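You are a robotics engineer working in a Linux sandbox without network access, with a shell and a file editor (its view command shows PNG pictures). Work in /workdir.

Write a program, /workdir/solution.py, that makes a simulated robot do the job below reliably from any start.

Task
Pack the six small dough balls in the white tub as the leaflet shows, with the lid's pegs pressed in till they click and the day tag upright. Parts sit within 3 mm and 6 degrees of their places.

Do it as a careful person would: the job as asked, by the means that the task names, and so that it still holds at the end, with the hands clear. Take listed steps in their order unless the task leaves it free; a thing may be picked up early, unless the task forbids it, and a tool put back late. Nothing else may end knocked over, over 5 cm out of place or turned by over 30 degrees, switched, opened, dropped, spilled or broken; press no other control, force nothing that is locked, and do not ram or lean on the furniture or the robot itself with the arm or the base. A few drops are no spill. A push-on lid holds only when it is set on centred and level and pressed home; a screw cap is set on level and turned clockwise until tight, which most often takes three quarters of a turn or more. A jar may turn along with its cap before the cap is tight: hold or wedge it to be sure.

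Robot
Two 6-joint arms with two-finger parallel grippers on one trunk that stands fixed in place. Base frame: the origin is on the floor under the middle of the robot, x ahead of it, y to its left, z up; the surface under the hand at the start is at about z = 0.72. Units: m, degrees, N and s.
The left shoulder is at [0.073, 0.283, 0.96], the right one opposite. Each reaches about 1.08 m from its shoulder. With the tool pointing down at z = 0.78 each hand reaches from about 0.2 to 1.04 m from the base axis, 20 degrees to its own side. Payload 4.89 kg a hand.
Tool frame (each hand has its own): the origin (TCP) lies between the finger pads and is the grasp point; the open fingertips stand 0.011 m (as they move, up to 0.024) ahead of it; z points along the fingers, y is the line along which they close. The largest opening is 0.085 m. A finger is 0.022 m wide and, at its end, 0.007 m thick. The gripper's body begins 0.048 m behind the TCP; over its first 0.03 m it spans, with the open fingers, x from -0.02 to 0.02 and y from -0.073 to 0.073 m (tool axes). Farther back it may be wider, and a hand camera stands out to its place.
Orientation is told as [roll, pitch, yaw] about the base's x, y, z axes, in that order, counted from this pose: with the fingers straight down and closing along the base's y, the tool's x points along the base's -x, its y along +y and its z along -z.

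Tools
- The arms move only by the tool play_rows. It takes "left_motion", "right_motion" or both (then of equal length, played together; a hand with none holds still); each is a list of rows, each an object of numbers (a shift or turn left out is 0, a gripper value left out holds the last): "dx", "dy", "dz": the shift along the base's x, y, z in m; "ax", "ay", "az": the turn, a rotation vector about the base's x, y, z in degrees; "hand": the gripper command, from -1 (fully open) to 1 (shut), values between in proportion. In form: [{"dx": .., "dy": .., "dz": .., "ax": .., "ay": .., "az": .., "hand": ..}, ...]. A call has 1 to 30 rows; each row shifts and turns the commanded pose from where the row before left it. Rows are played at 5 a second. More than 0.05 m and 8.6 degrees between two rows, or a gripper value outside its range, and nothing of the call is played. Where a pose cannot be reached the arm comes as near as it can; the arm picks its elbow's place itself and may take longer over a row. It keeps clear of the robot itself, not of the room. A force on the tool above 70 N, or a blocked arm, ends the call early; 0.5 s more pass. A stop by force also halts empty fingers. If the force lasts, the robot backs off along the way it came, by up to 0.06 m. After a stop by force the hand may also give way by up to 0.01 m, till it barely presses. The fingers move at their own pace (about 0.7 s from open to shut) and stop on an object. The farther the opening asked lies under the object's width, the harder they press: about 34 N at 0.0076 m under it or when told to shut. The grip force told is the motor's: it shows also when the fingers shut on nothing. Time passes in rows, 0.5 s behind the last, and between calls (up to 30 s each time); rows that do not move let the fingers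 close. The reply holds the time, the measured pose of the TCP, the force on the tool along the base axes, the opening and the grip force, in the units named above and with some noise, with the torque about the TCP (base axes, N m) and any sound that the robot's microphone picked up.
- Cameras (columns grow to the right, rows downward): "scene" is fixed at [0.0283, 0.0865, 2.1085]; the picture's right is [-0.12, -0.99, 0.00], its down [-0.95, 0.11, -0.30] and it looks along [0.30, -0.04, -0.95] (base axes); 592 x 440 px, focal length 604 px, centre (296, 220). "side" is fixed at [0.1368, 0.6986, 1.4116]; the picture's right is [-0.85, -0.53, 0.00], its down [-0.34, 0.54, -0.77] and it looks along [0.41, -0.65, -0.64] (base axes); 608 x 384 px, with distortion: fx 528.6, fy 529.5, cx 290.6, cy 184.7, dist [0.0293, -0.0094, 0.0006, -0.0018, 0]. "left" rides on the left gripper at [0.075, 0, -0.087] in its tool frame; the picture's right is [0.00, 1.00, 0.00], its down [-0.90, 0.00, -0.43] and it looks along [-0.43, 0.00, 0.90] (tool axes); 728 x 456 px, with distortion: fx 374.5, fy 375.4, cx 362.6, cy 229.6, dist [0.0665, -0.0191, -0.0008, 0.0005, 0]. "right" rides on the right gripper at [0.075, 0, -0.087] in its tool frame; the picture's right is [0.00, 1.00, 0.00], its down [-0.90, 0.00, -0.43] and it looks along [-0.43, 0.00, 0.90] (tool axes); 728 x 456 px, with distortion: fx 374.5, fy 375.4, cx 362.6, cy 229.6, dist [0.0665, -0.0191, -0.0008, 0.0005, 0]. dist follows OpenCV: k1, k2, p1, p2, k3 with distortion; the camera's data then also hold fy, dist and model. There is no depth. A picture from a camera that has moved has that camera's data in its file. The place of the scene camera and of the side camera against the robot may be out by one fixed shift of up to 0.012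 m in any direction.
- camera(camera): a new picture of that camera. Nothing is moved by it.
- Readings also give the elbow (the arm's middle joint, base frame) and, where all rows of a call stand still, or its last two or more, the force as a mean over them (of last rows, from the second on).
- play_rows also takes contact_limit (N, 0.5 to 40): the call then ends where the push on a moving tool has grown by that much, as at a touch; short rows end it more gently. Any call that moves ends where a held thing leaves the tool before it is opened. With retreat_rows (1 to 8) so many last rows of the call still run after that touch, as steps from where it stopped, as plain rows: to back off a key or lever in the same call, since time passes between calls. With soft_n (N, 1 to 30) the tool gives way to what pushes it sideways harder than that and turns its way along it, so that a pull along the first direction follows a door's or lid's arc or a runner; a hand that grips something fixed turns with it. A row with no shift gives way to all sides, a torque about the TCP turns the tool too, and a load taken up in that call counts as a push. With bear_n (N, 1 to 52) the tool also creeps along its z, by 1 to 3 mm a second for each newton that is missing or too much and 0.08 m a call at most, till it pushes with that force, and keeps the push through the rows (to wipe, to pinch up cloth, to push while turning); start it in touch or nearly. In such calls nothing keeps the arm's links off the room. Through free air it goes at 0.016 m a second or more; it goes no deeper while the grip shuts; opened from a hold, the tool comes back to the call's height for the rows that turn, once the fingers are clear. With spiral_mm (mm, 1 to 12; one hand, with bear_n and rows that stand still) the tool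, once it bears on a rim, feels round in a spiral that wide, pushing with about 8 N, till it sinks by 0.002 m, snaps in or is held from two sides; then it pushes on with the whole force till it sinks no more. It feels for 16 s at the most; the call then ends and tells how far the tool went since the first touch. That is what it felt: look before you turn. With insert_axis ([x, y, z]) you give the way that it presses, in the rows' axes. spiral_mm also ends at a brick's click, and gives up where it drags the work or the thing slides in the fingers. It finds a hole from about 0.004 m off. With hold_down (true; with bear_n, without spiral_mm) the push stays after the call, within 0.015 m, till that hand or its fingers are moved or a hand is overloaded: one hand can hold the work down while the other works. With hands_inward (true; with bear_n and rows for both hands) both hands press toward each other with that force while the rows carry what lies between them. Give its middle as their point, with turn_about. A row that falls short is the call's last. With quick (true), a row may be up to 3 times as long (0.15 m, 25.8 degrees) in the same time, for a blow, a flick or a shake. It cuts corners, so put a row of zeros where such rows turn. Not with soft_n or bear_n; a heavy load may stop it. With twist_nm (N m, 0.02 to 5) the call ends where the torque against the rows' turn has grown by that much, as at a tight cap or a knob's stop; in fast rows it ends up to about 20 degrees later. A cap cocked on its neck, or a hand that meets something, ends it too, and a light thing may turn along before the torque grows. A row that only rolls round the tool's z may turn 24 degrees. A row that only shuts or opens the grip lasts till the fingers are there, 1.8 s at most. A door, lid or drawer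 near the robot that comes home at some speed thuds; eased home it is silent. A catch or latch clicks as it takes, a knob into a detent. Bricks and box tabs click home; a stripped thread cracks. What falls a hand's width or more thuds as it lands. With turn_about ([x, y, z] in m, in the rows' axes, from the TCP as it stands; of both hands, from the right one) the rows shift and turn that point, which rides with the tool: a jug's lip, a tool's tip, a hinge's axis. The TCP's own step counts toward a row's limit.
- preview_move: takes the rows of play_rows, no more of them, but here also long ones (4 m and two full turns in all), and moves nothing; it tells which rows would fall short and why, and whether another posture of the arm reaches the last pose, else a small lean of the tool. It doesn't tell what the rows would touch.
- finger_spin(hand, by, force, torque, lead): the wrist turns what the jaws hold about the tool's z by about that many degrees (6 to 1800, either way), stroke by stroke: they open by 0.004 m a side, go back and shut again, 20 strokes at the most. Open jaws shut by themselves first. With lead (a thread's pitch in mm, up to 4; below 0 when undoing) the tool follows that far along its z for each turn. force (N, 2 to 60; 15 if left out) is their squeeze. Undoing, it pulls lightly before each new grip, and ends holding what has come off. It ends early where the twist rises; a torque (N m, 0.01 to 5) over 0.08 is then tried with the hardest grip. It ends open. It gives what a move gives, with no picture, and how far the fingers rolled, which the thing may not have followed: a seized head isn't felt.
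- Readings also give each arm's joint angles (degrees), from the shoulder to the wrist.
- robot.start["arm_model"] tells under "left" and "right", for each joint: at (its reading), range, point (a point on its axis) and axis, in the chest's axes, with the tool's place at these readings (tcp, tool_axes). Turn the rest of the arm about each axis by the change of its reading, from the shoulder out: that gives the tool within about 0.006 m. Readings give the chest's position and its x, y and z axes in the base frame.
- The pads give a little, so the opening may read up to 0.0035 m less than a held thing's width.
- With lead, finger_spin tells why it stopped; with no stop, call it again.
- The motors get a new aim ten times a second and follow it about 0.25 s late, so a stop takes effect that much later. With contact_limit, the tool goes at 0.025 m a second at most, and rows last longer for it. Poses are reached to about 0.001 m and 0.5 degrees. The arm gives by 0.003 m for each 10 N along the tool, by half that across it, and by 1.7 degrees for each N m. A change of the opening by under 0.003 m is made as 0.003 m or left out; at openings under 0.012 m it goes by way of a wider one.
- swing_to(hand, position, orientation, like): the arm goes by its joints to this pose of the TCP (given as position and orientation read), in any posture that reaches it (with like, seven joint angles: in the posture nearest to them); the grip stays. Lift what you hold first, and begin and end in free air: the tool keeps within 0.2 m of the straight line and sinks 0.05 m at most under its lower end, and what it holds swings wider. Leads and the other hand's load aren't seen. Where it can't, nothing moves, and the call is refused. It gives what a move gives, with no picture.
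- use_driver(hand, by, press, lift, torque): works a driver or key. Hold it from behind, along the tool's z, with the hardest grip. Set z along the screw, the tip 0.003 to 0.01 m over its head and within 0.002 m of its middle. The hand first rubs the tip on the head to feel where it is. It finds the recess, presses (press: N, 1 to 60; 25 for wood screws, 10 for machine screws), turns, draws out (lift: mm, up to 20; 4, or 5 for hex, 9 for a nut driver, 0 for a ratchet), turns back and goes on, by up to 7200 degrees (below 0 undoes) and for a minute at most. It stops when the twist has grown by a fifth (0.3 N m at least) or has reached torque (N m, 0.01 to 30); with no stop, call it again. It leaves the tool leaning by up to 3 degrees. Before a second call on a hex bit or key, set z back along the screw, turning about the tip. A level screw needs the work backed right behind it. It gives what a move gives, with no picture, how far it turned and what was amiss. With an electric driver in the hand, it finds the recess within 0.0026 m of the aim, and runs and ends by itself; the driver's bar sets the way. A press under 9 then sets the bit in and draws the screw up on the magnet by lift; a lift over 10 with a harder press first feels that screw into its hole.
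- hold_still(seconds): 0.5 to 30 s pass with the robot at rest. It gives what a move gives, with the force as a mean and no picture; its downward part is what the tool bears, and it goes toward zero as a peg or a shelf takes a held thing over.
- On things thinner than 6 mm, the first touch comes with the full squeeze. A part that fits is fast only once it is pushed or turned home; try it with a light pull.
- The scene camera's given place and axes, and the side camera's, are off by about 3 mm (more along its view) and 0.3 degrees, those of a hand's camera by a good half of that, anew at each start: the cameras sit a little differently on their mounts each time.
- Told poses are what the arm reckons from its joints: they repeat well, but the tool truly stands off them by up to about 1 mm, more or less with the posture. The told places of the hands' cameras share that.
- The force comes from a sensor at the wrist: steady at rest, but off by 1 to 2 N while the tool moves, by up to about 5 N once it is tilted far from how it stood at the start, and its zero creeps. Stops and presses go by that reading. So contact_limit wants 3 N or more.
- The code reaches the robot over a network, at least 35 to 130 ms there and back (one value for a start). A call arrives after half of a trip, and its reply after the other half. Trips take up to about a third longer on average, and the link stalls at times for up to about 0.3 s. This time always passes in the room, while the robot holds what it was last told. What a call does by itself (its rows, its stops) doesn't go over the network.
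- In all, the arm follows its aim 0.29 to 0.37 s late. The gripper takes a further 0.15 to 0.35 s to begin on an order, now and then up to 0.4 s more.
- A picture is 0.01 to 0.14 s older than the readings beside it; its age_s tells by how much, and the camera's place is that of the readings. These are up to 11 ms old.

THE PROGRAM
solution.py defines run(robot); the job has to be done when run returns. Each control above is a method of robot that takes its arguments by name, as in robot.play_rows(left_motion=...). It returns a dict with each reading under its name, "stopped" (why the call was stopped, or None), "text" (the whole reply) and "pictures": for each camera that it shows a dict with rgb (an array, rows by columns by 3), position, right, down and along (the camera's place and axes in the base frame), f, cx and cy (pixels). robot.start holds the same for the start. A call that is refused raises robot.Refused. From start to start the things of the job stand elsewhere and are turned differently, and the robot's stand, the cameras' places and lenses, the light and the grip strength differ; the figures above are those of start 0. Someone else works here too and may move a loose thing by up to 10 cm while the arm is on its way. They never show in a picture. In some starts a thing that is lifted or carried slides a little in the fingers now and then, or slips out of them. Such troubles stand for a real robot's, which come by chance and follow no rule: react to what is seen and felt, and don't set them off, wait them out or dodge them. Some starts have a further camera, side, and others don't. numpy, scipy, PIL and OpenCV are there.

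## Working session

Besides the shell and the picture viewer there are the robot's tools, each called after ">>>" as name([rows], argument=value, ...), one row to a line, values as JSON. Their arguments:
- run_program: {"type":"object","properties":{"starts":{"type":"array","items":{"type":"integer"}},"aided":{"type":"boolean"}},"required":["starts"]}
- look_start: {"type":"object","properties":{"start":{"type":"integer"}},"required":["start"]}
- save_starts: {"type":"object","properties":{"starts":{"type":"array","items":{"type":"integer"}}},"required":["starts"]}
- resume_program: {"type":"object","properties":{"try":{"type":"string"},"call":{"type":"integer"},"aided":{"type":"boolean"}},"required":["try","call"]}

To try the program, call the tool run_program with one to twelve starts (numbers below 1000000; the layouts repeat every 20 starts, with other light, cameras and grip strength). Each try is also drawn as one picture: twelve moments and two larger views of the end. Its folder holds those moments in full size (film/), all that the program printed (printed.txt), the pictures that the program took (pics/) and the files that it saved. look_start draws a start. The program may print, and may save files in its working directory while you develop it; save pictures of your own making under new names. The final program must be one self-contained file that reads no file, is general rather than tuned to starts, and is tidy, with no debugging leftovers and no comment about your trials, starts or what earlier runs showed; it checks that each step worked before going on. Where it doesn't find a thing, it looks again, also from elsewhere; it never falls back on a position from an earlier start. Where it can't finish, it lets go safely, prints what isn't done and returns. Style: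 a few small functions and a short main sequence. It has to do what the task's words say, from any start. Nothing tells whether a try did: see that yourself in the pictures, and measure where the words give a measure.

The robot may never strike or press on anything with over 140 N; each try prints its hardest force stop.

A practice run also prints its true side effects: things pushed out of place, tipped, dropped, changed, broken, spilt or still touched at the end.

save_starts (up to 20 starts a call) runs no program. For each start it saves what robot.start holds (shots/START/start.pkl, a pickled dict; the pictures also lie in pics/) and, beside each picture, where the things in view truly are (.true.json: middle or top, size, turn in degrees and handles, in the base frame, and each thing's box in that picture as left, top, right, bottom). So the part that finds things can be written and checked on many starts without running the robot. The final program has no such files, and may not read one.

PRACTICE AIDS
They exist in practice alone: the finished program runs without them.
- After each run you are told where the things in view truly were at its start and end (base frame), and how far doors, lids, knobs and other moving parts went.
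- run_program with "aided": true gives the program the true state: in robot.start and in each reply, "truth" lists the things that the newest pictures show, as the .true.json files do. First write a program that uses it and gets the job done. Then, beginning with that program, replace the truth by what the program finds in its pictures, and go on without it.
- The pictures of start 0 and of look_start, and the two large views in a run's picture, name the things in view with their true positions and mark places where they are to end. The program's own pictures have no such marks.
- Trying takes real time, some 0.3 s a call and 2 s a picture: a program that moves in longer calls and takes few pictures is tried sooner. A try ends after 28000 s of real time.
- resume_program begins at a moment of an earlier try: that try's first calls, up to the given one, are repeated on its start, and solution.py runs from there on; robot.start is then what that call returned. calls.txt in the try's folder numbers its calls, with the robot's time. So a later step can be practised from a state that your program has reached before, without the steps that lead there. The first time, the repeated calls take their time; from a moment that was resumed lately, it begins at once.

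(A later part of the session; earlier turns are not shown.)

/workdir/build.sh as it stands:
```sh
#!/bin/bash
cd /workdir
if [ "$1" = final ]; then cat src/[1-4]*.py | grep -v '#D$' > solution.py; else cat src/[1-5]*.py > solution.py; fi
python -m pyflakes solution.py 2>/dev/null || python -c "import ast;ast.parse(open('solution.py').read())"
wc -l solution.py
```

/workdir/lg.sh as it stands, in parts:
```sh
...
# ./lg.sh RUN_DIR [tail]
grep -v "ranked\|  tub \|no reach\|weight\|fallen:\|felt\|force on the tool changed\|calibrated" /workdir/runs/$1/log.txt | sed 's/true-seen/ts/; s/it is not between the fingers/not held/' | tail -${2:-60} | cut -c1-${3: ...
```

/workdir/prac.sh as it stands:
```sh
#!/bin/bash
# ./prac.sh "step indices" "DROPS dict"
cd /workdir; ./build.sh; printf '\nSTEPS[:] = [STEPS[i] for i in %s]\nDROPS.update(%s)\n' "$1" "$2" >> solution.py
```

>>> run_program(starts=[0,1,2,3,4,5,6,7,8,9], aided=true)

```text
start 0: the program ran to its end; ended at 480 s after 288 calls; force stops 0; side effects: none; picture: runs/032_start0/film.png
truly, at the start (base frame, m): white dough tub middle [0.534, -0.037, 0.746], turned -93.0 degrees; long divider middle [0.393, -0.035, 0.743], turned -91.0 degrees; short divider middle [0.357, -0.034, 0.743], turned -91.0 degrees; short divider middle [0.321, -0.034, 0.743], turned -91.0 degrees; small dough ball middle [0.374, 0.264, 0.741], turned 86.0 degrees; small dough ball middle [0.369, 0.184, 0.741], turned 136.0 degrees; small dough ball middle [0.454, 0.258, 0.741], turned -174.0 degrees; small dough ball middle [0.449, 0.178, 0.741], turned -124.0 degrees; small dough ball middle [0.534, 0.253, 0.741], turned -74.0 degrees; small dough ball middle [0.528, 0.173, 0.741], turned -24.0 degrees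; blue tub lid middle [0.48, -0.286, 0.736], turned -2.0 degrees; yellow day tag middle [0.286, -0.299, 0.748], turned -86.0 degrees; red locking peg middle [0.279, -0.202, 0.741], turned 94.0 degrees; red locking peg middle [0.282, -0.245, 0.741], turned 94.0 degrees; leaflet middle [0.783, -0.092, 0.841], turned -87.0 degrees; brown takeaway box lid flap middle [0.54, -0.437, 0.721], turned to 0.0 degrees (shut 90.0, open 0.0)
truly, at the end (base frame, m): white dough tub middle [0.532, -0.036, 0.746], turned -93.0 degrees; long divider middle [0.541, -0.037, 0.741], turned 87.0 degrees; short divider middle [0.539, -0.073, 0.741], turned -3.0 degrees; short divider middle [0.543, 0.0, 0.741], turned -3.0 degrees; small dough ball middle [0.374, 0.264, 0.741], turned 86.0 degrees; small dough ball middle [0.369, 0.184, 0.741], turned 136.0 degrees; small dough ball middle [0.454, 0.258, 0.741], turned -174.0 degrees; small dough ball middle [0.449, 0.178, 0.741], turned -124.0 degrees; small dough ball middle [0.534, 0.253, 0.741], turned -74.0 degrees; small dough ball middle [0.528, 0.173, 0.741], turned -24.0 degrees; blue tub lid middle [0.48, -0.286, 0.736], turned -2.0 degrees; yellow day tag middle [0.286, -0.299, 0.748], turned -86.0 degrees; red locking peg middle [0.279, -0.202, 0.741], turned 94.0 degrees; red locking peg middle [0.282, -0.245, 0.741], turned 94.0 degrees; brown takeaway box left back ear middle [0.417, -0.639, 0.721], turned to 0.0 degrees (shut 90.0, open 0.0); brown takeaway box left lid wing middle [0.428, -0.532, 0.721], turned to 0.0 degrees (shut 90.0, open 0.0)
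truly, parts that move: brown takeaway box lid flap turns from 90 (shut) to 0 (open) degrees: 0 at the start, 0 to 0 on the way, 0 at the end; brown takeaway box left back ear turns from 90 (shut) to 0 (open) degrees: 0 at the start, 0 to 0 on the way, 0 at the end; brown takeaway box left lid wing turns from 90 (shut) to 0 (open) degrees: 0 at the start, 0 to 0 on the way, 0 at the end
long divider: it is not between the fingers; looking again
short divider: it is not between the fingers; looking again
short divider: it is not between the fingers; looking again
Stopped: practice ends here. Not in place: dough ball, dough ball, dough ball, dough ball, dough ball, dough ball, lid, peg, peg, day tag

start 1: the program ran to its end; ended at 730 s after 420 calls; force stops 0; side effects: none; picture: runs/032_start1/film.png
truly, at the start (base frame, m): white dough tub middle [0.668, -0.076, 0.746], turned -96.0 degrees; long divider middle [0.512, -0.093, 0.743], turned -81.0 degrees; short divider middle [0.476, -0.099, 0.743], turned -81.0 degrees; short divider middle [0.44, -0.104, 0.743], turned -81.0 degrees; small dough ball middle [0.504, 0.255, 0.741], turned 79.0 degrees; small dough ball middle [0.489, 0.176, 0.741], turned 129.0 degrees; small dough ball middle [0.583, 0.24, 0.741], turned 179.0 degrees; small dough ball middle [0.568, 0.161, 0.741], turned -131.0 degrees; small dough ball middle [0.661, 0.225, 0.741], turned -81.0 degrees; small dough ball middle [0.646, 0.146, 0.741], turned -31.0 degrees; blue tub lid middle [0.638, -0.32, 0.736], turned 1.0 degrees; yellow day tag middle [0.456, -0.37, 0.748], turned -89.0 degrees; red locking peg middle [0.455, -0.273, 0.741], turned 91.0 degrees; red locking peg middle [0.456, -0.316,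 0.741], turned 91.0 degrees; peg holder middle [0.456, -0.328, 0.729], turned -89.0 degrees; oiled steel tray middle [0.575, 0.201, 0.724], turned -101.0 degrees
truly, at the end (base frame, m): white dough tub middle [0.667, -0.077, 0.746], turned -96.0 degrees; long divider middle [0.677, -0.078, 0.741], turned -96.0 degrees; short divider middle [0.672, -0.114, 0.741], turned 174.0 degrees; short divider middle [0.68, -0.042, 0.741], turned 174.0 degrees; small dough ball middle [0.504, 0.255, 0.741], turned 79.0 degrees; small dough ball middle [0.489, 0.176, 0.741], turned 129.0 degrees; small dough ball middle [0.583, 0.24, 0.741], turned 179.0 degrees; small dough ball middle [0.568, 0.161, 0.741], turned -131.0 degrees; small dough ball middle [0.661, 0.225, 0.741], turned -81.0 degrees; small dough ball middle [0.646, 0.146, 0.741], turned -31.0 degrees; blue tub lid middle [0.638, -0.32, 0.736], turned 1.0 degrees; yellow day tag middle [0.456, -0.37, 0.748], turned -89.0 degrees; red locking peg middle [0.455, -0.273, 0.741], turned 91.0 degrees; red locking peg middle [0.456, -0.316, 0.741], turned 91.0 degrees; brown takeaway box left lid wing middle [0.578, -0.582, 0.721], turned to 0.0 degrees (shut 90.0, open 0.0); brown takeaway box left back ear middle [0.567, -0.689, 0.721], turned to 0.0 degrees (shut 90.0, open 0.0)
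truly, parts that move: brown takeaway box left lid wing turns from 90 (shut) to 0 (open) degrees: 0 at the start, 0 to 0 on the way, 0 at the end; brown takeaway box left back ear turns from 90 (shut) to 0 (open) degrees: 0 at the start, 0 to 0 on the way, 0 at the end; brown takeaway box lid flap turns from 90 (shut) to 0 (open) degrees: 0 at the start, 0 to 0 on the way, 0 at the end
long divider: it is not between the fingers; looking again
long divider: it is not between the fingers; looking again
long divider: it is not between the fingers; looking again
short divider: it is not between the fingers; looking again
short divider: it is not between the fingers; looking again
Stopped: practice ends here. Not in place: dough ball, dough ball, dough ball, dough ball, dough ball, dough ball, lid, peg, peg, day tag

start 2: the program ran to its end; ended at 445 s after 272 calls; force stops 0; side effects: none; picture: runs/032_start2/film.png
truly, at the start (base frame, m): white dough tub middle [0.465, -0.004, 0.746], turned -86.0 degrees; long divider middle [0.332, 0.014, 0.743], turned -86.0 degrees; short divider middle [0.296, 0.012, 0.743], turned -86.0 degrees; short divider middle [0.261, 0.01, 0.743], turned -86.0 degrees; small dough ball middle [0.275, 0.29, 0.741], turned 122.0 degrees; small dough ball middle [0.317, 0.222, 0.741], turned 172.0 degrees; small dough ball middle [0.343, 0.332, 0.741], turned -138.0 degrees; small dough ball middle [0.385, 0.264, 0.741], turned -88.0 degrees; small dough ball middle [0.411, 0.374, 0.741], turned -38.0 degrees; small dough ball middle [0.453, 0.306, 0.741], turned 12.0 degrees; blue tub lid middle [0.434, -0.247, 0.736], turned -3.0 degrees; yellow day tag middle [0.239, -0.233, 0.748], turned -87.0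 degrees; red locking peg middle [0.234, -0.136, 0.741], turned 93.0 degrees; red locking peg middle [0.236, -0.179, 0.741], turned 93.0 degrees; leaflet middle [0.733, 0.096, 0.841], turned -97.0 degrees; oiled steel tray middle [0.364, 0.298, 0.724], turned -58.0 degrees
truly, at the end (base frame, m): white dough tub middle [0.462, -0.006, 0.746], turned -86.0 degrees; long divider middle [0.472, -0.006, 0.741], turned -86.0 degrees; short divider middle [0.474, -0.042, 0.741], turned -176.0 degrees; short divider middle [0.469, 0.03, 0.741], turned -176.0 degrees; small dough ball middle [0.275, 0.29, 0.741], turned 122.0 degrees; small dough ball middle [0.317, 0.222, 0.741], turned 172.0 degrees; small dough ball middle [0.343, 0.332, 0.741], turned -138.0 degrees; small dough ball middle [0.385, 0.264, 0.741], turned -88.0 degrees; small dough ball middle [0.411, 0.374, 0.741], turned -38.0 degrees; small dough ball middle [0.453, 0.306, 0.741], turned 12.0 degrees; blue tub lid middle [0.434, -0.247, 0.736], turned -3.0 degrees; yellow day tag middle [0.239, -0.233, 0.748], turned -87.0 degrees; red locking peg middle [0.234, -0.136, 0.741], turned 93.0 degrees; red locking peg middle [0.236, -0.179, 0.741], turned 93.0 degrees; brown takeaway box back wall middle [0.49, -0.588, 0.721], turned to -0.0 degrees (shut 90.0, open 0.0); brown takeaway box left back ear middle [0.367, -0.589, 0.721], turned to 0.0 degrees (shut 90.0, open 0.0)
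truly, parts that move: brown takeaway box back wall turns from 90 (shut) to 0 (open) degrees: -0 at the start, -0 to -0 on the way, -0 at the end; brown takeaway box left back ear turns from 90 (shut) to 0 (open) degrees: 0 at the start, 0 to 0 on the way, 0 at the end
long divider: it is not between the fingers; looking again
short divider: it is not between the fingers; looking again
short divider: it is not between the fingers; looking again
Stopped: practice ends here. Not in place: dough ball, dough ball, dough ball, dough ball, dough ball, dough ball, lid, peg, peg, day tag

start 3: the program ran to its end; ended at 660 s after 369 calls; force stops 0; side effects: none; picture: runs/032_start3/film.png
truly, at the start (base frame, m): white dough tub middle [0.567, 0.01, 0.746], turned -95.0 degrees; long divider middle [0.416, 0.064, 0.743], turned -89.0 degrees; short divider middle [0.38, 0.063, 0.743], turned -89.0 degrees; short divider middle [0.344, 0.063, 0.743], turned -89.0 degrees; small dough ball middle [0.452, 0.345, 0.741], turned 79.0 degrees; small dough ball middle [0.437, 0.267, 0.741], turned 129.0 degrees; small dough ball middle [0.53, 0.33, 0.741], turned 179.0 degrees; small dough ball middle [0.515, 0.252, 0.741], turned -131.0 degrees; small dough ball middle [0.609, 0.315, 0.741], turned -81.0 degrees; small dough ball middle [0.594, 0.237, 0.741], turned -31.0 degrees; blue tub lid middle [0.544, -0.241, 0.736], turned -5.0 degrees; yellow day tag middle [0.359, -0.28, 0.748], turned -76.0 degrees; red locking peg middle [0.336, -0.186, 0.741], turned 104.0 degrees; red locking peg middle [0.346, -0.228, 0.741], turned 104.0 degrees; oiled steel tray middle [0.523, 0.291, 0.724], turned -101.0 degrees; brown takeaway box lid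 flap middle [0.59, -0.387, 0.721], turned to 0.0 degrees (shut 90.0, open 0.0)
truly, at the end (base frame, m): white dough tub middle [0.563, 0.01, 0.746], turned -95.0 degrees; long divider middle [0.572, 0.009, 0.741], turned -95.0 degrees; short divider middle [0.569, -0.027, 0.741], turned -5.0 degrees; short divider middle [0.576, 0.046, 0.741], turned -5.0 degrees; small dough ball middle [0.452, 0.345, 0.741], turned 79.0 degrees; small dough ball middle [0.437, 0.267, 0.741], turned 129.0 degrees; small dough ball middle [0.53, 0.33, 0.741], turned 179.0 degrees; small dough ball middle [0.515, 0.252, 0.741], turned -131.0 degrees; small dough ball middle [0.609, 0.315, 0.741], turned -81.0 degrees; small dough ball middle [0.594, 0.237, 0.741], turned -31.0 degrees; blue tub lid middle [0.544, -0.241, 0.736], turned -5.0 degrees; yellow day tag middle [0.359, -0.28, 0.748], turned -76.0 degrees; red locking peg middle [0.336, -0.186, 0.741], turned 104.0 degrees; red locking peg middle [0.346, -0.228, 0.741], turned 104.0 degrees; brown takeaway box left back ear middle [0.467, -0.589, 0.721], turned to 0.0 degrees (shut 90.0, open 0.0); brown takeaway box left side middle [0.467, -0.697, 0.721], turned to 0.0 degrees (shut 90.0, open 0.0)
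truly, parts that move: brown takeaway box lid flap turns from 90 (shut) to 0 (open) degrees: 0 at the start, 0 to 0 on the way, 0 at the end; brown takeaway box left back ear turns from 90 (shut) to 0 (open) degrees: 0 at the start, 0 to 0 on the way, 0 at the end; brown takeaway box left side turns from 90 (shut) to 0 (open) degrees: 0 at the start, 0 to 0 on the way, 0 at the end
long divider: it is not between the fingers; looking again
long divider: it is not between the fingers; looking again
long divider: it is not between the fingers; looking again
Stopped: practice ends here. Not in place: dough ball, dough ball, dough ball, dough ball, dough ball, dough ball, lid, peg, peg, day tag

start 4: the program ran to its end; ended at 463 s after 268 calls; force stops 0; side effects: none; picture: runs/032_start4/film.png
truly, at the start (base frame, m): white dough tub middle [0.439, 0.0, 0.746], turned -89.0 degrees; long divider middle [0.314, -0.042, 0.743], turned -90.0 degrees; short divider middle [0.279, -0.041, 0.743], turned -90.0 degrees; short divider middle [0.243, -0.041, 0.743], turned -90.0 degrees; small dough ball middle [0.301, 0.323, 0.741], turned 86.0 degrees; small dough ball middle [0.295, 0.243, 0.741], turned 136.0 degrees; small dough ball middle [0.38, 0.317, 0.741], turned -174.0 degrees; small dough ball middle [0.375, 0.238, 0.741], turned -124.0 degrees; small dough ball middle [0.46, 0.312, 0.741], turned -74.0 degrees; small dough ball middle [0.455, 0.232, 0.741], turned -24.0 degrees; blue tub lid middle [0.478, -0.243, 0.736], turned 0.0 degrees; yellow day tag middle [0.278, -0.28, 0.748], turned -84.0 degrees; red locking peg middle [0.267, -0.183, 0.741], turned 96.0 degrees; red locking peg middle [0.272, -0.226, 0.741],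 turned 96.0 degrees; brown takeaway box lid flap middle [0.49, -0.387, 0.721], turned to 0.0 degrees (shut 90.0, open 0.0); leaflet middle [0.688, 0.107, 0.841], turned -84.0 degrees
truly, at the end (base frame, m): white dough tub middle [0.437, -0.002, 0.746], turned -88.0 degrees; long divider middle [0.447, -0.001, 0.741], turned 91.0 degrees; short divider middle [0.448, -0.038, 0.741], turned -178.0 degrees; short divider middle [0.445, 0.034, 0.741], turned -179.0 degrees; small dough ball middle [0.301, 0.323, 0.741], turned 86.0 degrees; small dough ball middle [0.295, 0.243, 0.741], turned 136.0 degrees; small dough ball middle [0.38, 0.317, 0.741], turned -174.0 degrees; small dough ball middle [0.375, 0.238, 0.741], turned -124.0 degrees; small dough ball middle [0.46, 0.312, 0.741], turned -74.0 degrees; small dough ball middle [0.455, 0.232, 0.741], turned -24.0 degrees; blue tub lid middle [0.478, -0.243, 0.736], turned 0.0 degrees; yellow day tag middle [0.278, -0.28, 0.748], turned -84.0 degrees; red locking peg middle [0.267, -0.183, 0.741], turned 96.0 degrees; red locking peg middle [0.272, -0.226, 0.741], turned 96.0 degrees; brown takeaway box back wall middle [0.49, -0.588, 0.721], turned to -0.0 degrees (shut 90.0, open 0.0); brown takeaway box left back ear middle [0.367, -0.589, 0.721], turned to 0.0 degrees (shut 90.0, open 0.0)
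truly, parts that move: brown takeaway box lid flap turns from 90 (shut) to 0 (open) degrees: 0 at the start, 0 to 0 on the way, 0 at the end; brown takeaway box back wall turns from 90 (shut) to 0 (open) degrees: -0 at the start, -0 to -0 on the way, -0 at the end; brown takeaway box left back ear turns from 90 (shut) to 0 (open) degrees: 0 at the start, 0 to 0 on the way, 0 at the end
long divider: it is not between the fingers; looking again
short divider: it is not between the fingers; looking again
Stopped: practice ends here. Not in place: dough ball, dough ball, dough ball, dough ball, dough ball, dough ball, lid, peg, peg, day tag

start 5: the program ran to its end; ended at 589 s after 347 calls; force stops 0; side effects: none; picture: runs/032_start5/film.png
truly, at the start (base frame, m): white dough tub middle [0.553, -0.075, 0.746], turned -94.0 degrees; long divider middle [0.41, -0.069, 0.743], turned -92.0 degrees; short divider middle [0.374, -0.068, 0.743], turned -92.0 degrees; short divider middle [0.338, -0.067, 0.743], turned -92.0 degrees; small dough ball middle [0.422, 0.212, 0.741], turned 121.0 degrees; small dough ball middle [0.463, 0.143, 0.741], turned 171.0 degrees; small dough ball middle [0.49, 0.253, 0.741], turned -139.0 degrees; small dough ball middle [0.532, 0.185, 0.741], turned -89.0 degrees; small dough ball middle [0.559, 0.295, 0.741], turned -39.0 degrees; small dough ball middle [0.6, 0.226, 0.741], turned 11.0 degrees; blue tub lid middle [0.605, -0.332, 0.736], turned -5.0 degrees; yellow day tag middle [0.354, -0.316, 0.748], turned -90.0 degrees; red locking peg middle [0.355, -0.219, 0.741], turned 90.0 degrees; red locking peg middle [0.355, -0.262, 0.741], turned 90.0 degrees; peg holder middle [0.355, -0.274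, 0.729], turned -90.0 degrees; divider rack middle [0.374, -0.068, 0.729], turned -92.0 degrees
truly, at the end (base frame, m): white dough tub middle [0.55, -0.074, 0.746], turned -94.0 degrees; long divider middle [0.559, -0.074, 0.741], turned 86.0 degrees; short divider middle [0.561, -0.039, 0.741], turned 176.0 degrees; short divider middle [0.557, -0.11, 0.741], turned 176.0 degrees; small dough ball middle [0.422, 0.212, 0.741], turned 121.0 degrees; small dough ball middle [0.463, 0.143, 0.741], turned 171.0 degrees; small dough ball middle [0.49, 0.253, 0.741], turned -139.0 degrees; small dough ball middle [0.532, 0.185, 0.741], turned -89.0 degrees; small dough ball middle [0.559, 0.295, 0.741], turned -39.0 degrees; small dough ball middle [0.6, 0.226, 0.741], turned 11.0 degrees; blue tub lid middle [0.605, -0.332, 0.736], turned -5.0 degrees; yellow day tag middle [0.354, -0.316, 0.748], turned -90.0 degrees; red locking peg middle [0.355, -0.219, 0.741], turned 90.0 degrees; red locking peg middle [0.355, -0.262, 0.741], turned 90.0 degrees; brown takeaway box left lid wing middle [0.478, -0.582, 0.721], turned to 0.0 degrees (shut 90.0, open 0.0); brown takeaway box left back ear middle [0.467, -0.689, 0.721], turned to 0.0 degrees (shut 90.0, open 0.0)
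truly, parts that move: brown takeaway box left lid wing turns from 90 (shut) to 0 (open) degrees: 0 at the start, 0 to 0 on the way, 0 at the end; brown takeaway box left back ear turns from 90 (shut) to 0 (open) degrees: 0 at the start, 0 to 0 on the way, 0 at the end
long divider: it is not between the fingers; looking again
short divider: it is not between the fingers; looking again
short divider: it is not between the fingers; looking again
Stopped: practice ends here. Not in place: dough ball, dough ball, dough ball, dough ball, dough ball, dough ball, lid, peg, peg, day tag

start 6: the program ran to its end; ended at 488 s after 289 calls; force stops 0; side effects: none; picture: runs/032_start6/film.png
truly, at the start (base frame, m): white dough tub middle [0.623, -0.054, 0.746], turned -86.0 degrees; long divider middle [0.469, -0.077, 0.743], turned -81.0 degrees; short divider middle [0.433, -0.083, 0.743], turned -81.0 degrees; short divider middle [0.398, -0.088, 0.743], turned -81.0 degrees; small dough ball middle [0.498, 0.272, 0.741], turned 86.0 degrees; small dough ball middle [0.492, 0.193, 0.741], turned 136.0 degrees; small dough ball middle [0.578, 0.267, 0.741], turned -174.0 degrees; small dough ball middle [0.572, 0.187, 0.741], turned -124.0 degrees; small dough ball middle [0.657, 0.261, 0.741], turned -74.0 degrees; small dough ball middle [0.652, 0.182, 0.741], turned -24.0 degrees; blue tub lid middle [0.587, -0.295, 0.736], turned 2.0 degrees; yellow day tag middle [0.393, -0.327, 0.748], turned -88.0 degrees; red locking peg middle [0.389, -0.23, 0.741], turned 92.0 degrees; red locking peg middle [0.391, -0.273, 0.741], turned 92.0 degrees; leaflet middle [0.887, -0.121, 0.841], turned -94.0 degrees; brown takeaway box lid flap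 middle [0.64, -0.437, 0.721], turned to 0.0 degrees (shut 90.0, open 0.0)
truly, at the end (base frame, m): white dough tub middle [0.616, -0.054, 0.746], turned -84.0 degrees; long divider middle [0.626, -0.053, 0.741], turned -84.0 degrees; short divider middle [0.63, -0.089, 0.741], turned -174.0 degrees; short divider middle [0.622, -0.017, 0.741], turned -174.0 degrees; small dough ball middle [0.498, 0.272, 0.741], turned 86.0 degrees; small dough ball middle [0.492, 0.193, 0.741], turned 136.0 degrees; small dough ball middle [0.578, 0.267, 0.741], turned -174.0 degrees; small dough ball middle [0.572, 0.187, 0.741], turned -124.0 degrees; small dough ball middle [0.657, 0.261, 0.741], turned -74.0 degrees; small dough ball middle [0.652, 0.182, 0.741], turned -24.0 degrees; blue tub lid middle [0.587, -0.295, 0.736], turned 2.0 degrees; yellow day tag middle [0.393, -0.327, 0.748], turned -88.0 degrees; red locking peg middle [0.389, -0.23, 0.741], turned 92.0 degrees; red locking peg middle [0.391, -0.273, 0.741], turned 92.0 degrees; brown takeaway box left back ear middle [0.517, -0.639, 0.721], turned to 0.0 degrees (shut 90.0, open 0.0); brown takeaway box left lid wing middle [0.528, -0.532, 0.721], turned to 0.0 degrees (shut 90.0, open 0.0)
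truly, parts that move: brown takeaway box lid flap turns from 90 (shut) to 0 (open) degrees: 0 at the start, 0 to 0 on the way, 0 at the end; brown takeaway box left back ear turns from 90 (shut) to 0 (open) degrees: 0 at the start, 0 to 0 on the way, 0 at the end; brown takeaway box left lid wing turns from 90 (shut) to 0 (open) degrees: 0 at the start, 0 to 0 on the way, 0 at the end
long divider: it is not between the fingers; looking again
short divider: it is not between the fingers; looking again
Stopped: practice ends here. Not in place: dough ball, dough ball, dough ball, dough ball, dough ball, dough ball, lid, peg, peg, day tag

start 7: the program ran to its end; ended at 257 s after 158 calls; force stops 0; side effects: none; picture: runs/032_start7/film.png
truly, at the start (base frame, m): white dough tub middle [0.606, -0.145, 0.746], turned -99.0 degrees; long divider middle [0.446, -0.129, 0.743], turned -92.0 degrees; short divider middle [0.41, -0.128, 0.743], turned -92.0 degrees; short divider middle [0.374, -0.127, 0.743], turned -92.0 degrees; small dough ball middle [0.519, 0.186, 0.741], turned 78.0 degrees; small dough ball middle [0.502, 0.108, 0.741], turned 128.0 degrees; small dough ball middle [0.597, 0.169, 0.741], turned 178.0 degrees; small dough ball middle [0.58, 0.091, 0.741], turned -132.0 degrees; small dough ball middle [0.675, 0.153, 0.741], turned -82.0 degrees; small dough ball middle [0.659, 0.075, 0.741], turned -32.0 degrees; blue tub lid middle [0.595, -0.39, 0.736], turned 0.0 degrees; yellow day tag middle [0.4, -0.404, 0.748], turned -88.0 degrees; red locking peg middle [0.397, -0.308, 0.741], turned 92.0 degrees; red locking peg middle [0.398, -0.351, 0.741], turned 92.0 degrees; oiled steel tray middle [0.589,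 0.13, 0.724], turned -102.0 degrees; peg holder middle [0.399, -0.363, 0.729], turned -88.0 degrees
truly, at the end (base frame, m): white dough tub middle [0.604, -0.147, 0.746], turned -99.0 degrees; long divider middle [0.613, -0.148, 0.741], turned -99.0 degrees; short divider middle [0.607, -0.184, 0.741], turned 171.0 degrees; short divider middle [0.619, -0.113, 0.741], turned 171.0 degrees; small dough ball middle [0.519, 0.186, 0.741], turned 78.0 degrees; small dough ball middle [0.502, 0.108, 0.741], turned 128.0 degrees; small dough ball middle [0.597, 0.169, 0.741], turned 178.0 degrees; small dough ball middle [0.58, 0.091, 0.741], turned -132.0 degrees; small dough ball middle [0.675, 0.153, 0.741], turned -82.0 degrees; small dough ball middle [0.659, 0.075, 0.741], turned -32.0 degrees; blue tub lid middle [0.595, -0.39, 0.736], turned 0.0 degrees; yellow day tag middle [0.4, -0.404, 0.748], turned -88.0 degrees; red locking peg middle [0.397, -0.308, 0.741], turned 92.0 degrees; red locking peg middle [0.398, -0.351, 0.741], turned 92.0 degrees; brown takeaway box left lid wing middle [0.528, -0.632, 0.721], turned to 0.0 degrees (shut 90.0, open 0.0); brown takeaway box left back ear middle [0.517, -0.739, 0.721], turned to 0.0 degrees (shut 90.0, open 0.0)
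truly, parts that move: brown takeaway box left lid wing turns from 90 (shut) to 0 (open) degrees: 0 at the start, 0 to 0 on the way, 0 at the end; brown takeaway box lid turns from 90 (shut) to 0 (open) degrees: 0 at the start, 0 to 0 on the way, 0 at the end; brown takeaway box left back ear turns from 90 (shut) to 0 (open) degrees: 0 at the start, 0 to 0 on the way, 0 at the end
Stopped: practice ends here. Not in place: dough ball, dough ball, dough ball, dough ball, dough ball, dough ball, lid, peg, peg, day tag

start 8: the program ran to its end; ended at 372 s after 209 calls; force stops 0; side effects: none; picture: runs/032_start8/film.png
truly, at the start (base frame, m): white dough tub middle [0.581, -0.065, 0.746], turned -95.0 degrees; long divider middle [0.426, -0.056, 0.743], turned -107.0 degrees; short divider middle [0.392, -0.045, 0.743], turned -107.0 degrees; short divider middle [0.358, -0.035, 0.743], turned -107.0 degrees; small dough ball middle [0.407, 0.255, 0.741], turned 79.0 degrees; small dough ball middle [0.392, 0.177, 0.741], turned 129.0 degrees; small dough ball middle [0.486, 0.24, 0.741], turned 179.0 degrees; small dough ball middle [0.471, 0.162, 0.741], turned -131.0 degrees; small dough ball middle [0.564, 0.225, 0.741], turned -81.0 degrees; small dough ball middle [0.549, 0.147, 0.741], turned -31.0 degrees; blue tub lid middle [0.543, -0.324, 0.736], turned -10.0 degrees; yellow day tag middle [0.359, -0.348, 0.748], turned -84.0 degrees; red locking peg middle [0.349, -0.251, 0.741], turned 96.0 degrees; red locking peg middle [0.353, -0.294, 0.741], turned 96.0 degrees; oiled steel tray middle [0.478, 0.201, 0.724], turned -101.0 degrees; leaflet middle [0.831, -0.165, 0.841], turned -91.0 degrees
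truly, at the end (base frame, m): white dough tub middle [0.58, -0.063, 0.746], turned -95.0 degrees; long divider middle [0.59, -0.064, 0.741], turned 85.0 degrees; short divider middle [0.587, -0.1, 0.741], turned -5.0 degrees; short divider middle [0.593, -0.027, 0.741], turned -5.0 degrees; small dough ball middle [0.407, 0.255, 0.741], turned 79.0 degrees; small dough ball middle [0.392, 0.177, 0.741], turned 129.0 degrees; small dough ball middle [0.486, 0.24, 0.741], turned 179.0 degrees; small dough ball middle [0.471, 0.162, 0.741], turned -131.0 degrees; small dough ball middle [0.564, 0.225, 0.741], turned -81.0 degrees; small dough ball middle [0.549, 0.147, 0.741], turned -31.0 degrees; blue tub lid middle [0.543, -0.324, 0.736], turned -10.0 degrees; yellow day tag middle [0.359, -0.348, 0.748], turned -84.0 degrees; red locking peg middle [0.349, -0.251, 0.741], turned 96.0 degrees; red locking peg middle [0.353, -0.294, 0.741], turned 96.0 degrees; brown takeaway box left lid wing middle [0.478, -0.582, 0.721], turned to 0.0 degrees (shut 90.0, open 0.0); brown takeaway box left back ear middle [0.467, -0.689, 0.721], turned to 0.0 degrees (shut 90.0, open 0.0)
truly, parts that move: brown takeaway box left lid wing turns from 90 (shut) to 0 (open) degrees: 0 at the start, 0 to 0 on the way, 0 at the end; brown takeaway box lid turns from 90 (shut) to 0 (open) degrees: 0 at the start, 0 to 0 on the way, 0 at the end; brown takeaway box left back ear turns from 90 (shut) to 0 (open) degrees: 0 at the start, 0 to 0 on the way, 0 at the end
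long divider: it is not between the fingers; looking again
Stopped: practice ends here. Not in place: dough ball, dough ball, dough ball, dough ball, dough ball, dough ball, lid, peg, peg, day tag

start 9: the program ran to its end; ended at 520 s after 305 calls; force stops 0; side effects: none; picture: runs/032_start9/film.png
truly, at the start (base frame, m): white dough tub middle [0.446, -0.13, 0.746], turned -86.0 degrees; long divider middle [0.317, -0.134, 0.743], turned -86.0 degrees; short divider middle [0.281, -0.136, 0.743], turned -86.0 degrees; short divider middle [0.245, -0.139, 0.743], turned -86.0 degrees; small dough ball middle [0.305, 0.174, 0.741], turned 104.0 degrees; small dough ball middle [0.325, 0.096, 0.741], turned 154.0 degrees; small dough ball middle [0.383, 0.193, 0.741], turned -156.0 degrees; small dough ball middle [0.402, 0.115, 0.741], turned -106.0 degrees; small dough ball middle [0.461, 0.212, 0.741], turned -56.0 degrees; small dough ball middle [0.48, 0.134, 0.741], turned -6.0 degrees; blue tub lid middle [0.447, -0.386, 0.736], turned -2.0 degrees; yellow day tag middle [0.238, -0.379, 0.748], turned -96.0 degrees; red locking peg middle [0.248, -0.282, 0.741], turned 84.0 degrees; red locking peg middle [0.243, -0.325, 0.741], turned 84.0 degrees; oiled steel tray middle [0.393, 0.154, 0.724], turned -76.0 degrees; leaflet middle [0.731, -0.13, 0.841], turned -85.0 degrees
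truly, at the end (base frame, m): white dough tub middle [0.443, -0.131, 0.746], turned -86.0 degrees; long divider middle [0.452, -0.13, 0.741], turned 94.0 degrees; short divider middle [0.455, -0.166, 0.741], turned 5.0 degrees; short divider middle [0.45, -0.094, 0.741], turned 4.0 degrees; small dough ball middle [0.305, 0.174, 0.741], turned 104.0 degrees; small dough ball middle [0.325, 0.096, 0.741], turned 154.0 degrees; small dough ball middle [0.383, 0.193, 0.741], turned -156.0 degrees; small dough ball middle [0.402, 0.115, 0.741], turned -106.0 degrees; small dough ball middle [0.461, 0.212, 0.741], turned -56.0 degrees; small dough ball middle [0.48, 0.134, 0.741], turned -6.0 degrees; blue tub lid middle [0.447, -0.386, 0.736], turned -2.0 degrees; yellow day tag middle [0.238, -0.379, 0.748], turned -96.0 degrees; red locking peg middle [0.248, -0.282, 0.741], turned 84.0 degrees; red locking peg middle [0.243, -0.325, 0.741], turned 84.0 degrees; red seal ring middle [0.495, 0.575, 0.724], turned 90.0 degrees; brown takeaway box left lid wing middle [0.378, -0.632, 0.721], turned to 0.0 degrees (shut 90.0, open 0.0)
truly, parts that move: brown takeaway box left lid wing turns from 90 (shut) to 0 (open) degrees: 0 at the start, 0 to 0 on the way, 0 at the end; brown takeaway box lid turns from 90 (shut) to 0 (open) degrees: 0 at the start, 0 to 0 on the way, 0 at the end
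long divider: it is not between the fingers; looking again
short divider: it is not between the fingers; looking again
short divider: it is not between the fingers; looking again
Stopped: practice ends here. Not in place: dough ball, dough ball, dough ball, dough ball, dough ball, dough ball, lid, peg, peg, day tag
```

```bash
cd /workdir; for s in 1 3; do echo == $s; grep "inspect\|options\|gripped\|FAILED\|PRACTICE\|dragged\|NOROOM\|STEP\|in hand\|depth" runs/032_start$s/log.txt | sed 's/true-seen/ts/; s/it is not between the fingers/not held/; s/ divider//' | cut -c1-110 | head -26; done; ./prac.sh "(0,1,2,9,10,11,12)" '{"peg":(0.7,1),"day tag":(1,1),"seed":3}'
```

```text
== 1
STEP long 66.8
  inspect long [511.8 -93.3 726 -81.3 0 0] level 0.83 | ts [0.2 0.3 0. ] tilt 0
  options right 30 14[0 0 38 0 0 0] 17[0 0 38 0 0 0]
  gripped 0 4.0 31.1 [-0.2  0.   0.1]
FAILED not held [677 -78 836 84 -4 0] 128.5 | since grasp 7.1 s 233 mm
  inspect long [642 -101.2 752.7 -94 -14.6 -88.6] FREE 0.86 | ts [ 0.1 -0.8 -0. ] tilt 91
  options right 156 126[20 18 17 0 0 -90] 126[-20 18 17 0 0 -90]
  gripped 0 34.0 34.8 [-0.2 -0.2  0.3]
PRACTICE DROP long | since grasp 5.8 s 68 mm
FAILED not held [660 -78 833 86 15 -1] 194.5 | since grasp 5.8 s 68 mm
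  inspect long [641.3 -105.3 755 87.6 15 94.6] FREE 0.87 | ts [-0.3 -0.7  0.3] tilt 91
  options right 136 127[20 18 17 0 0 -90] 127[-20 18 17 0 0 -90]
  gripped 0 34.0 34.7 [-0.3 -0.3  0.7]
  in hand 3.2 [2.4 0.  1.3] 0.4 0.84 | true in hand [-0.4  0.5 -0.2] tilt 41
FAILED not held [667 -117 868 -71 -3 0] 295.4 
  inspect long [620.1 -37 767.5 -64.9 16.4 -113.2] FREE 0.86 | ts [-0.4  0.6 -0.1] tilt 112
  options left 171 143[-45 18 17 180 0 90] 152[-45 14 14 -180 0 102]
  gripped 0 34.0 34.6 [-0.2 -1.2  1.6]
  in hand 1.4 [1.1 0.  0.6] -0.1 1.0 | true in hand [-0.1 -0.5 -0.1] tilt 45
    depth [ 0.2 -1.   4.8] False
  inspect long [677.3 -78.1 724 -96.3 0 0] level 0.85 | ts [-0.3  0.1  0. ] tilt 0
STEP short 421.7
  inspect short [476.2 -98.9 726 -81.2 0 0] level 0.87 | ts [-0.2 -0.1  0. ] tilt 0
  options right 24 16[-20 0 38 0 0 0] 16[20 0 38 0 0 0]
  gripped 0 4.0 31.4 [ 0.3 -0.3 -0.3]
PRACTICE DROP short | since grasp 7.9 s 140 mm
== 3
STEP long 67.0
  inspect long [416.4 63.7 726 -89.3 0 0] level 0.94 | ts [-0.4  0.3  0. ] tilt 0
  options right 30 10[0 0 38 0 0 0] 15[-15 0 38 0 0 0]
  gripped 0 4.0 35.3 [-0.1 -0.2  0.6]
PRACTICE DROP long | since grasp 8.0 s 235 mm
FAILED not held [576 9 836 86 -4 0] 130.8 | since grasp 8.0 s 235 mm
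  inspect long [545.8 52.6 756.1 -96.5 15.7 -94.5] FREE 0.9 | ts [ 0.3 -0.1  0.2] tilt 91
  options right 140 127[20 18 17 0 0 -90] 127[-20 18 17 0 0 -90]
  gripped 0 34.1 38.3 [-0.6  0.1  3.2]
  in hand 2.6 [ 1.  -0.   1.7] 0.4 1.0 | true in hand [-0.5 -0.3  0.2] tilt 41
FAILED not held [563 -17 894 -46 -2 0] 234.4 
  inspect long [477 46.4 765.6 -16.1 -20.2 -88.5] FREE 0.93 | ts [ 0.5  0.3 -0. ] tilt 86
  options left 287 127[20 18 17 180 0 90] 133[45 18 17 180 0 90]
  gripped 0 34.1 39.2 [-0.7 -0.5  1.8]
  in hand 12.4 [ 7.8 -0.  -3. ] 3.6 0.52 | true in hand [ 1.   0.3 -3.2] tilt 45
    depth [ 0.3 -0.2  7.5] False
  inspect long [574.9 18.4 749.6 -94.6 13.3 0.7] FREE 0.69 | ts [ 0.6 -0.5 -1.1] tilt 13
  options right 38 25[0 0 38 0 0 0] 30[-15 0 38 0 0 0]
  gripped 0 4.0 35.3 [0.2 0.7 0.2]
FAILED not held [575 10 853 85 -13 -1] 381.2 | since grasp 5.1 s 66 mm
  inspect long [586.1 22.8 752.3 87.5 -13.7 92.1] FREE 0.86 | ts [-0.1 -0.2 -0.7] tilt 90
  options right 154 125[20 18 17 0 0 -90] 125[-20 18 17 0 0 -90]
  gripped 0 34.1 39.0 [ 0.   0.9 -0.3]
  in hand 8.7 [3.8 0.  1.3] -3.6 0.48 | true in hand [-0.7  0.3 -1.1] tilt 42
    depth [ 0.8  2.1 45.4] False
  in hand 3.5 [ 2.9 -0.   1.4] -0.2 0.45 | true in hand [ 4.  -0.5  0.2] tilt 2
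1513 solution.py
```

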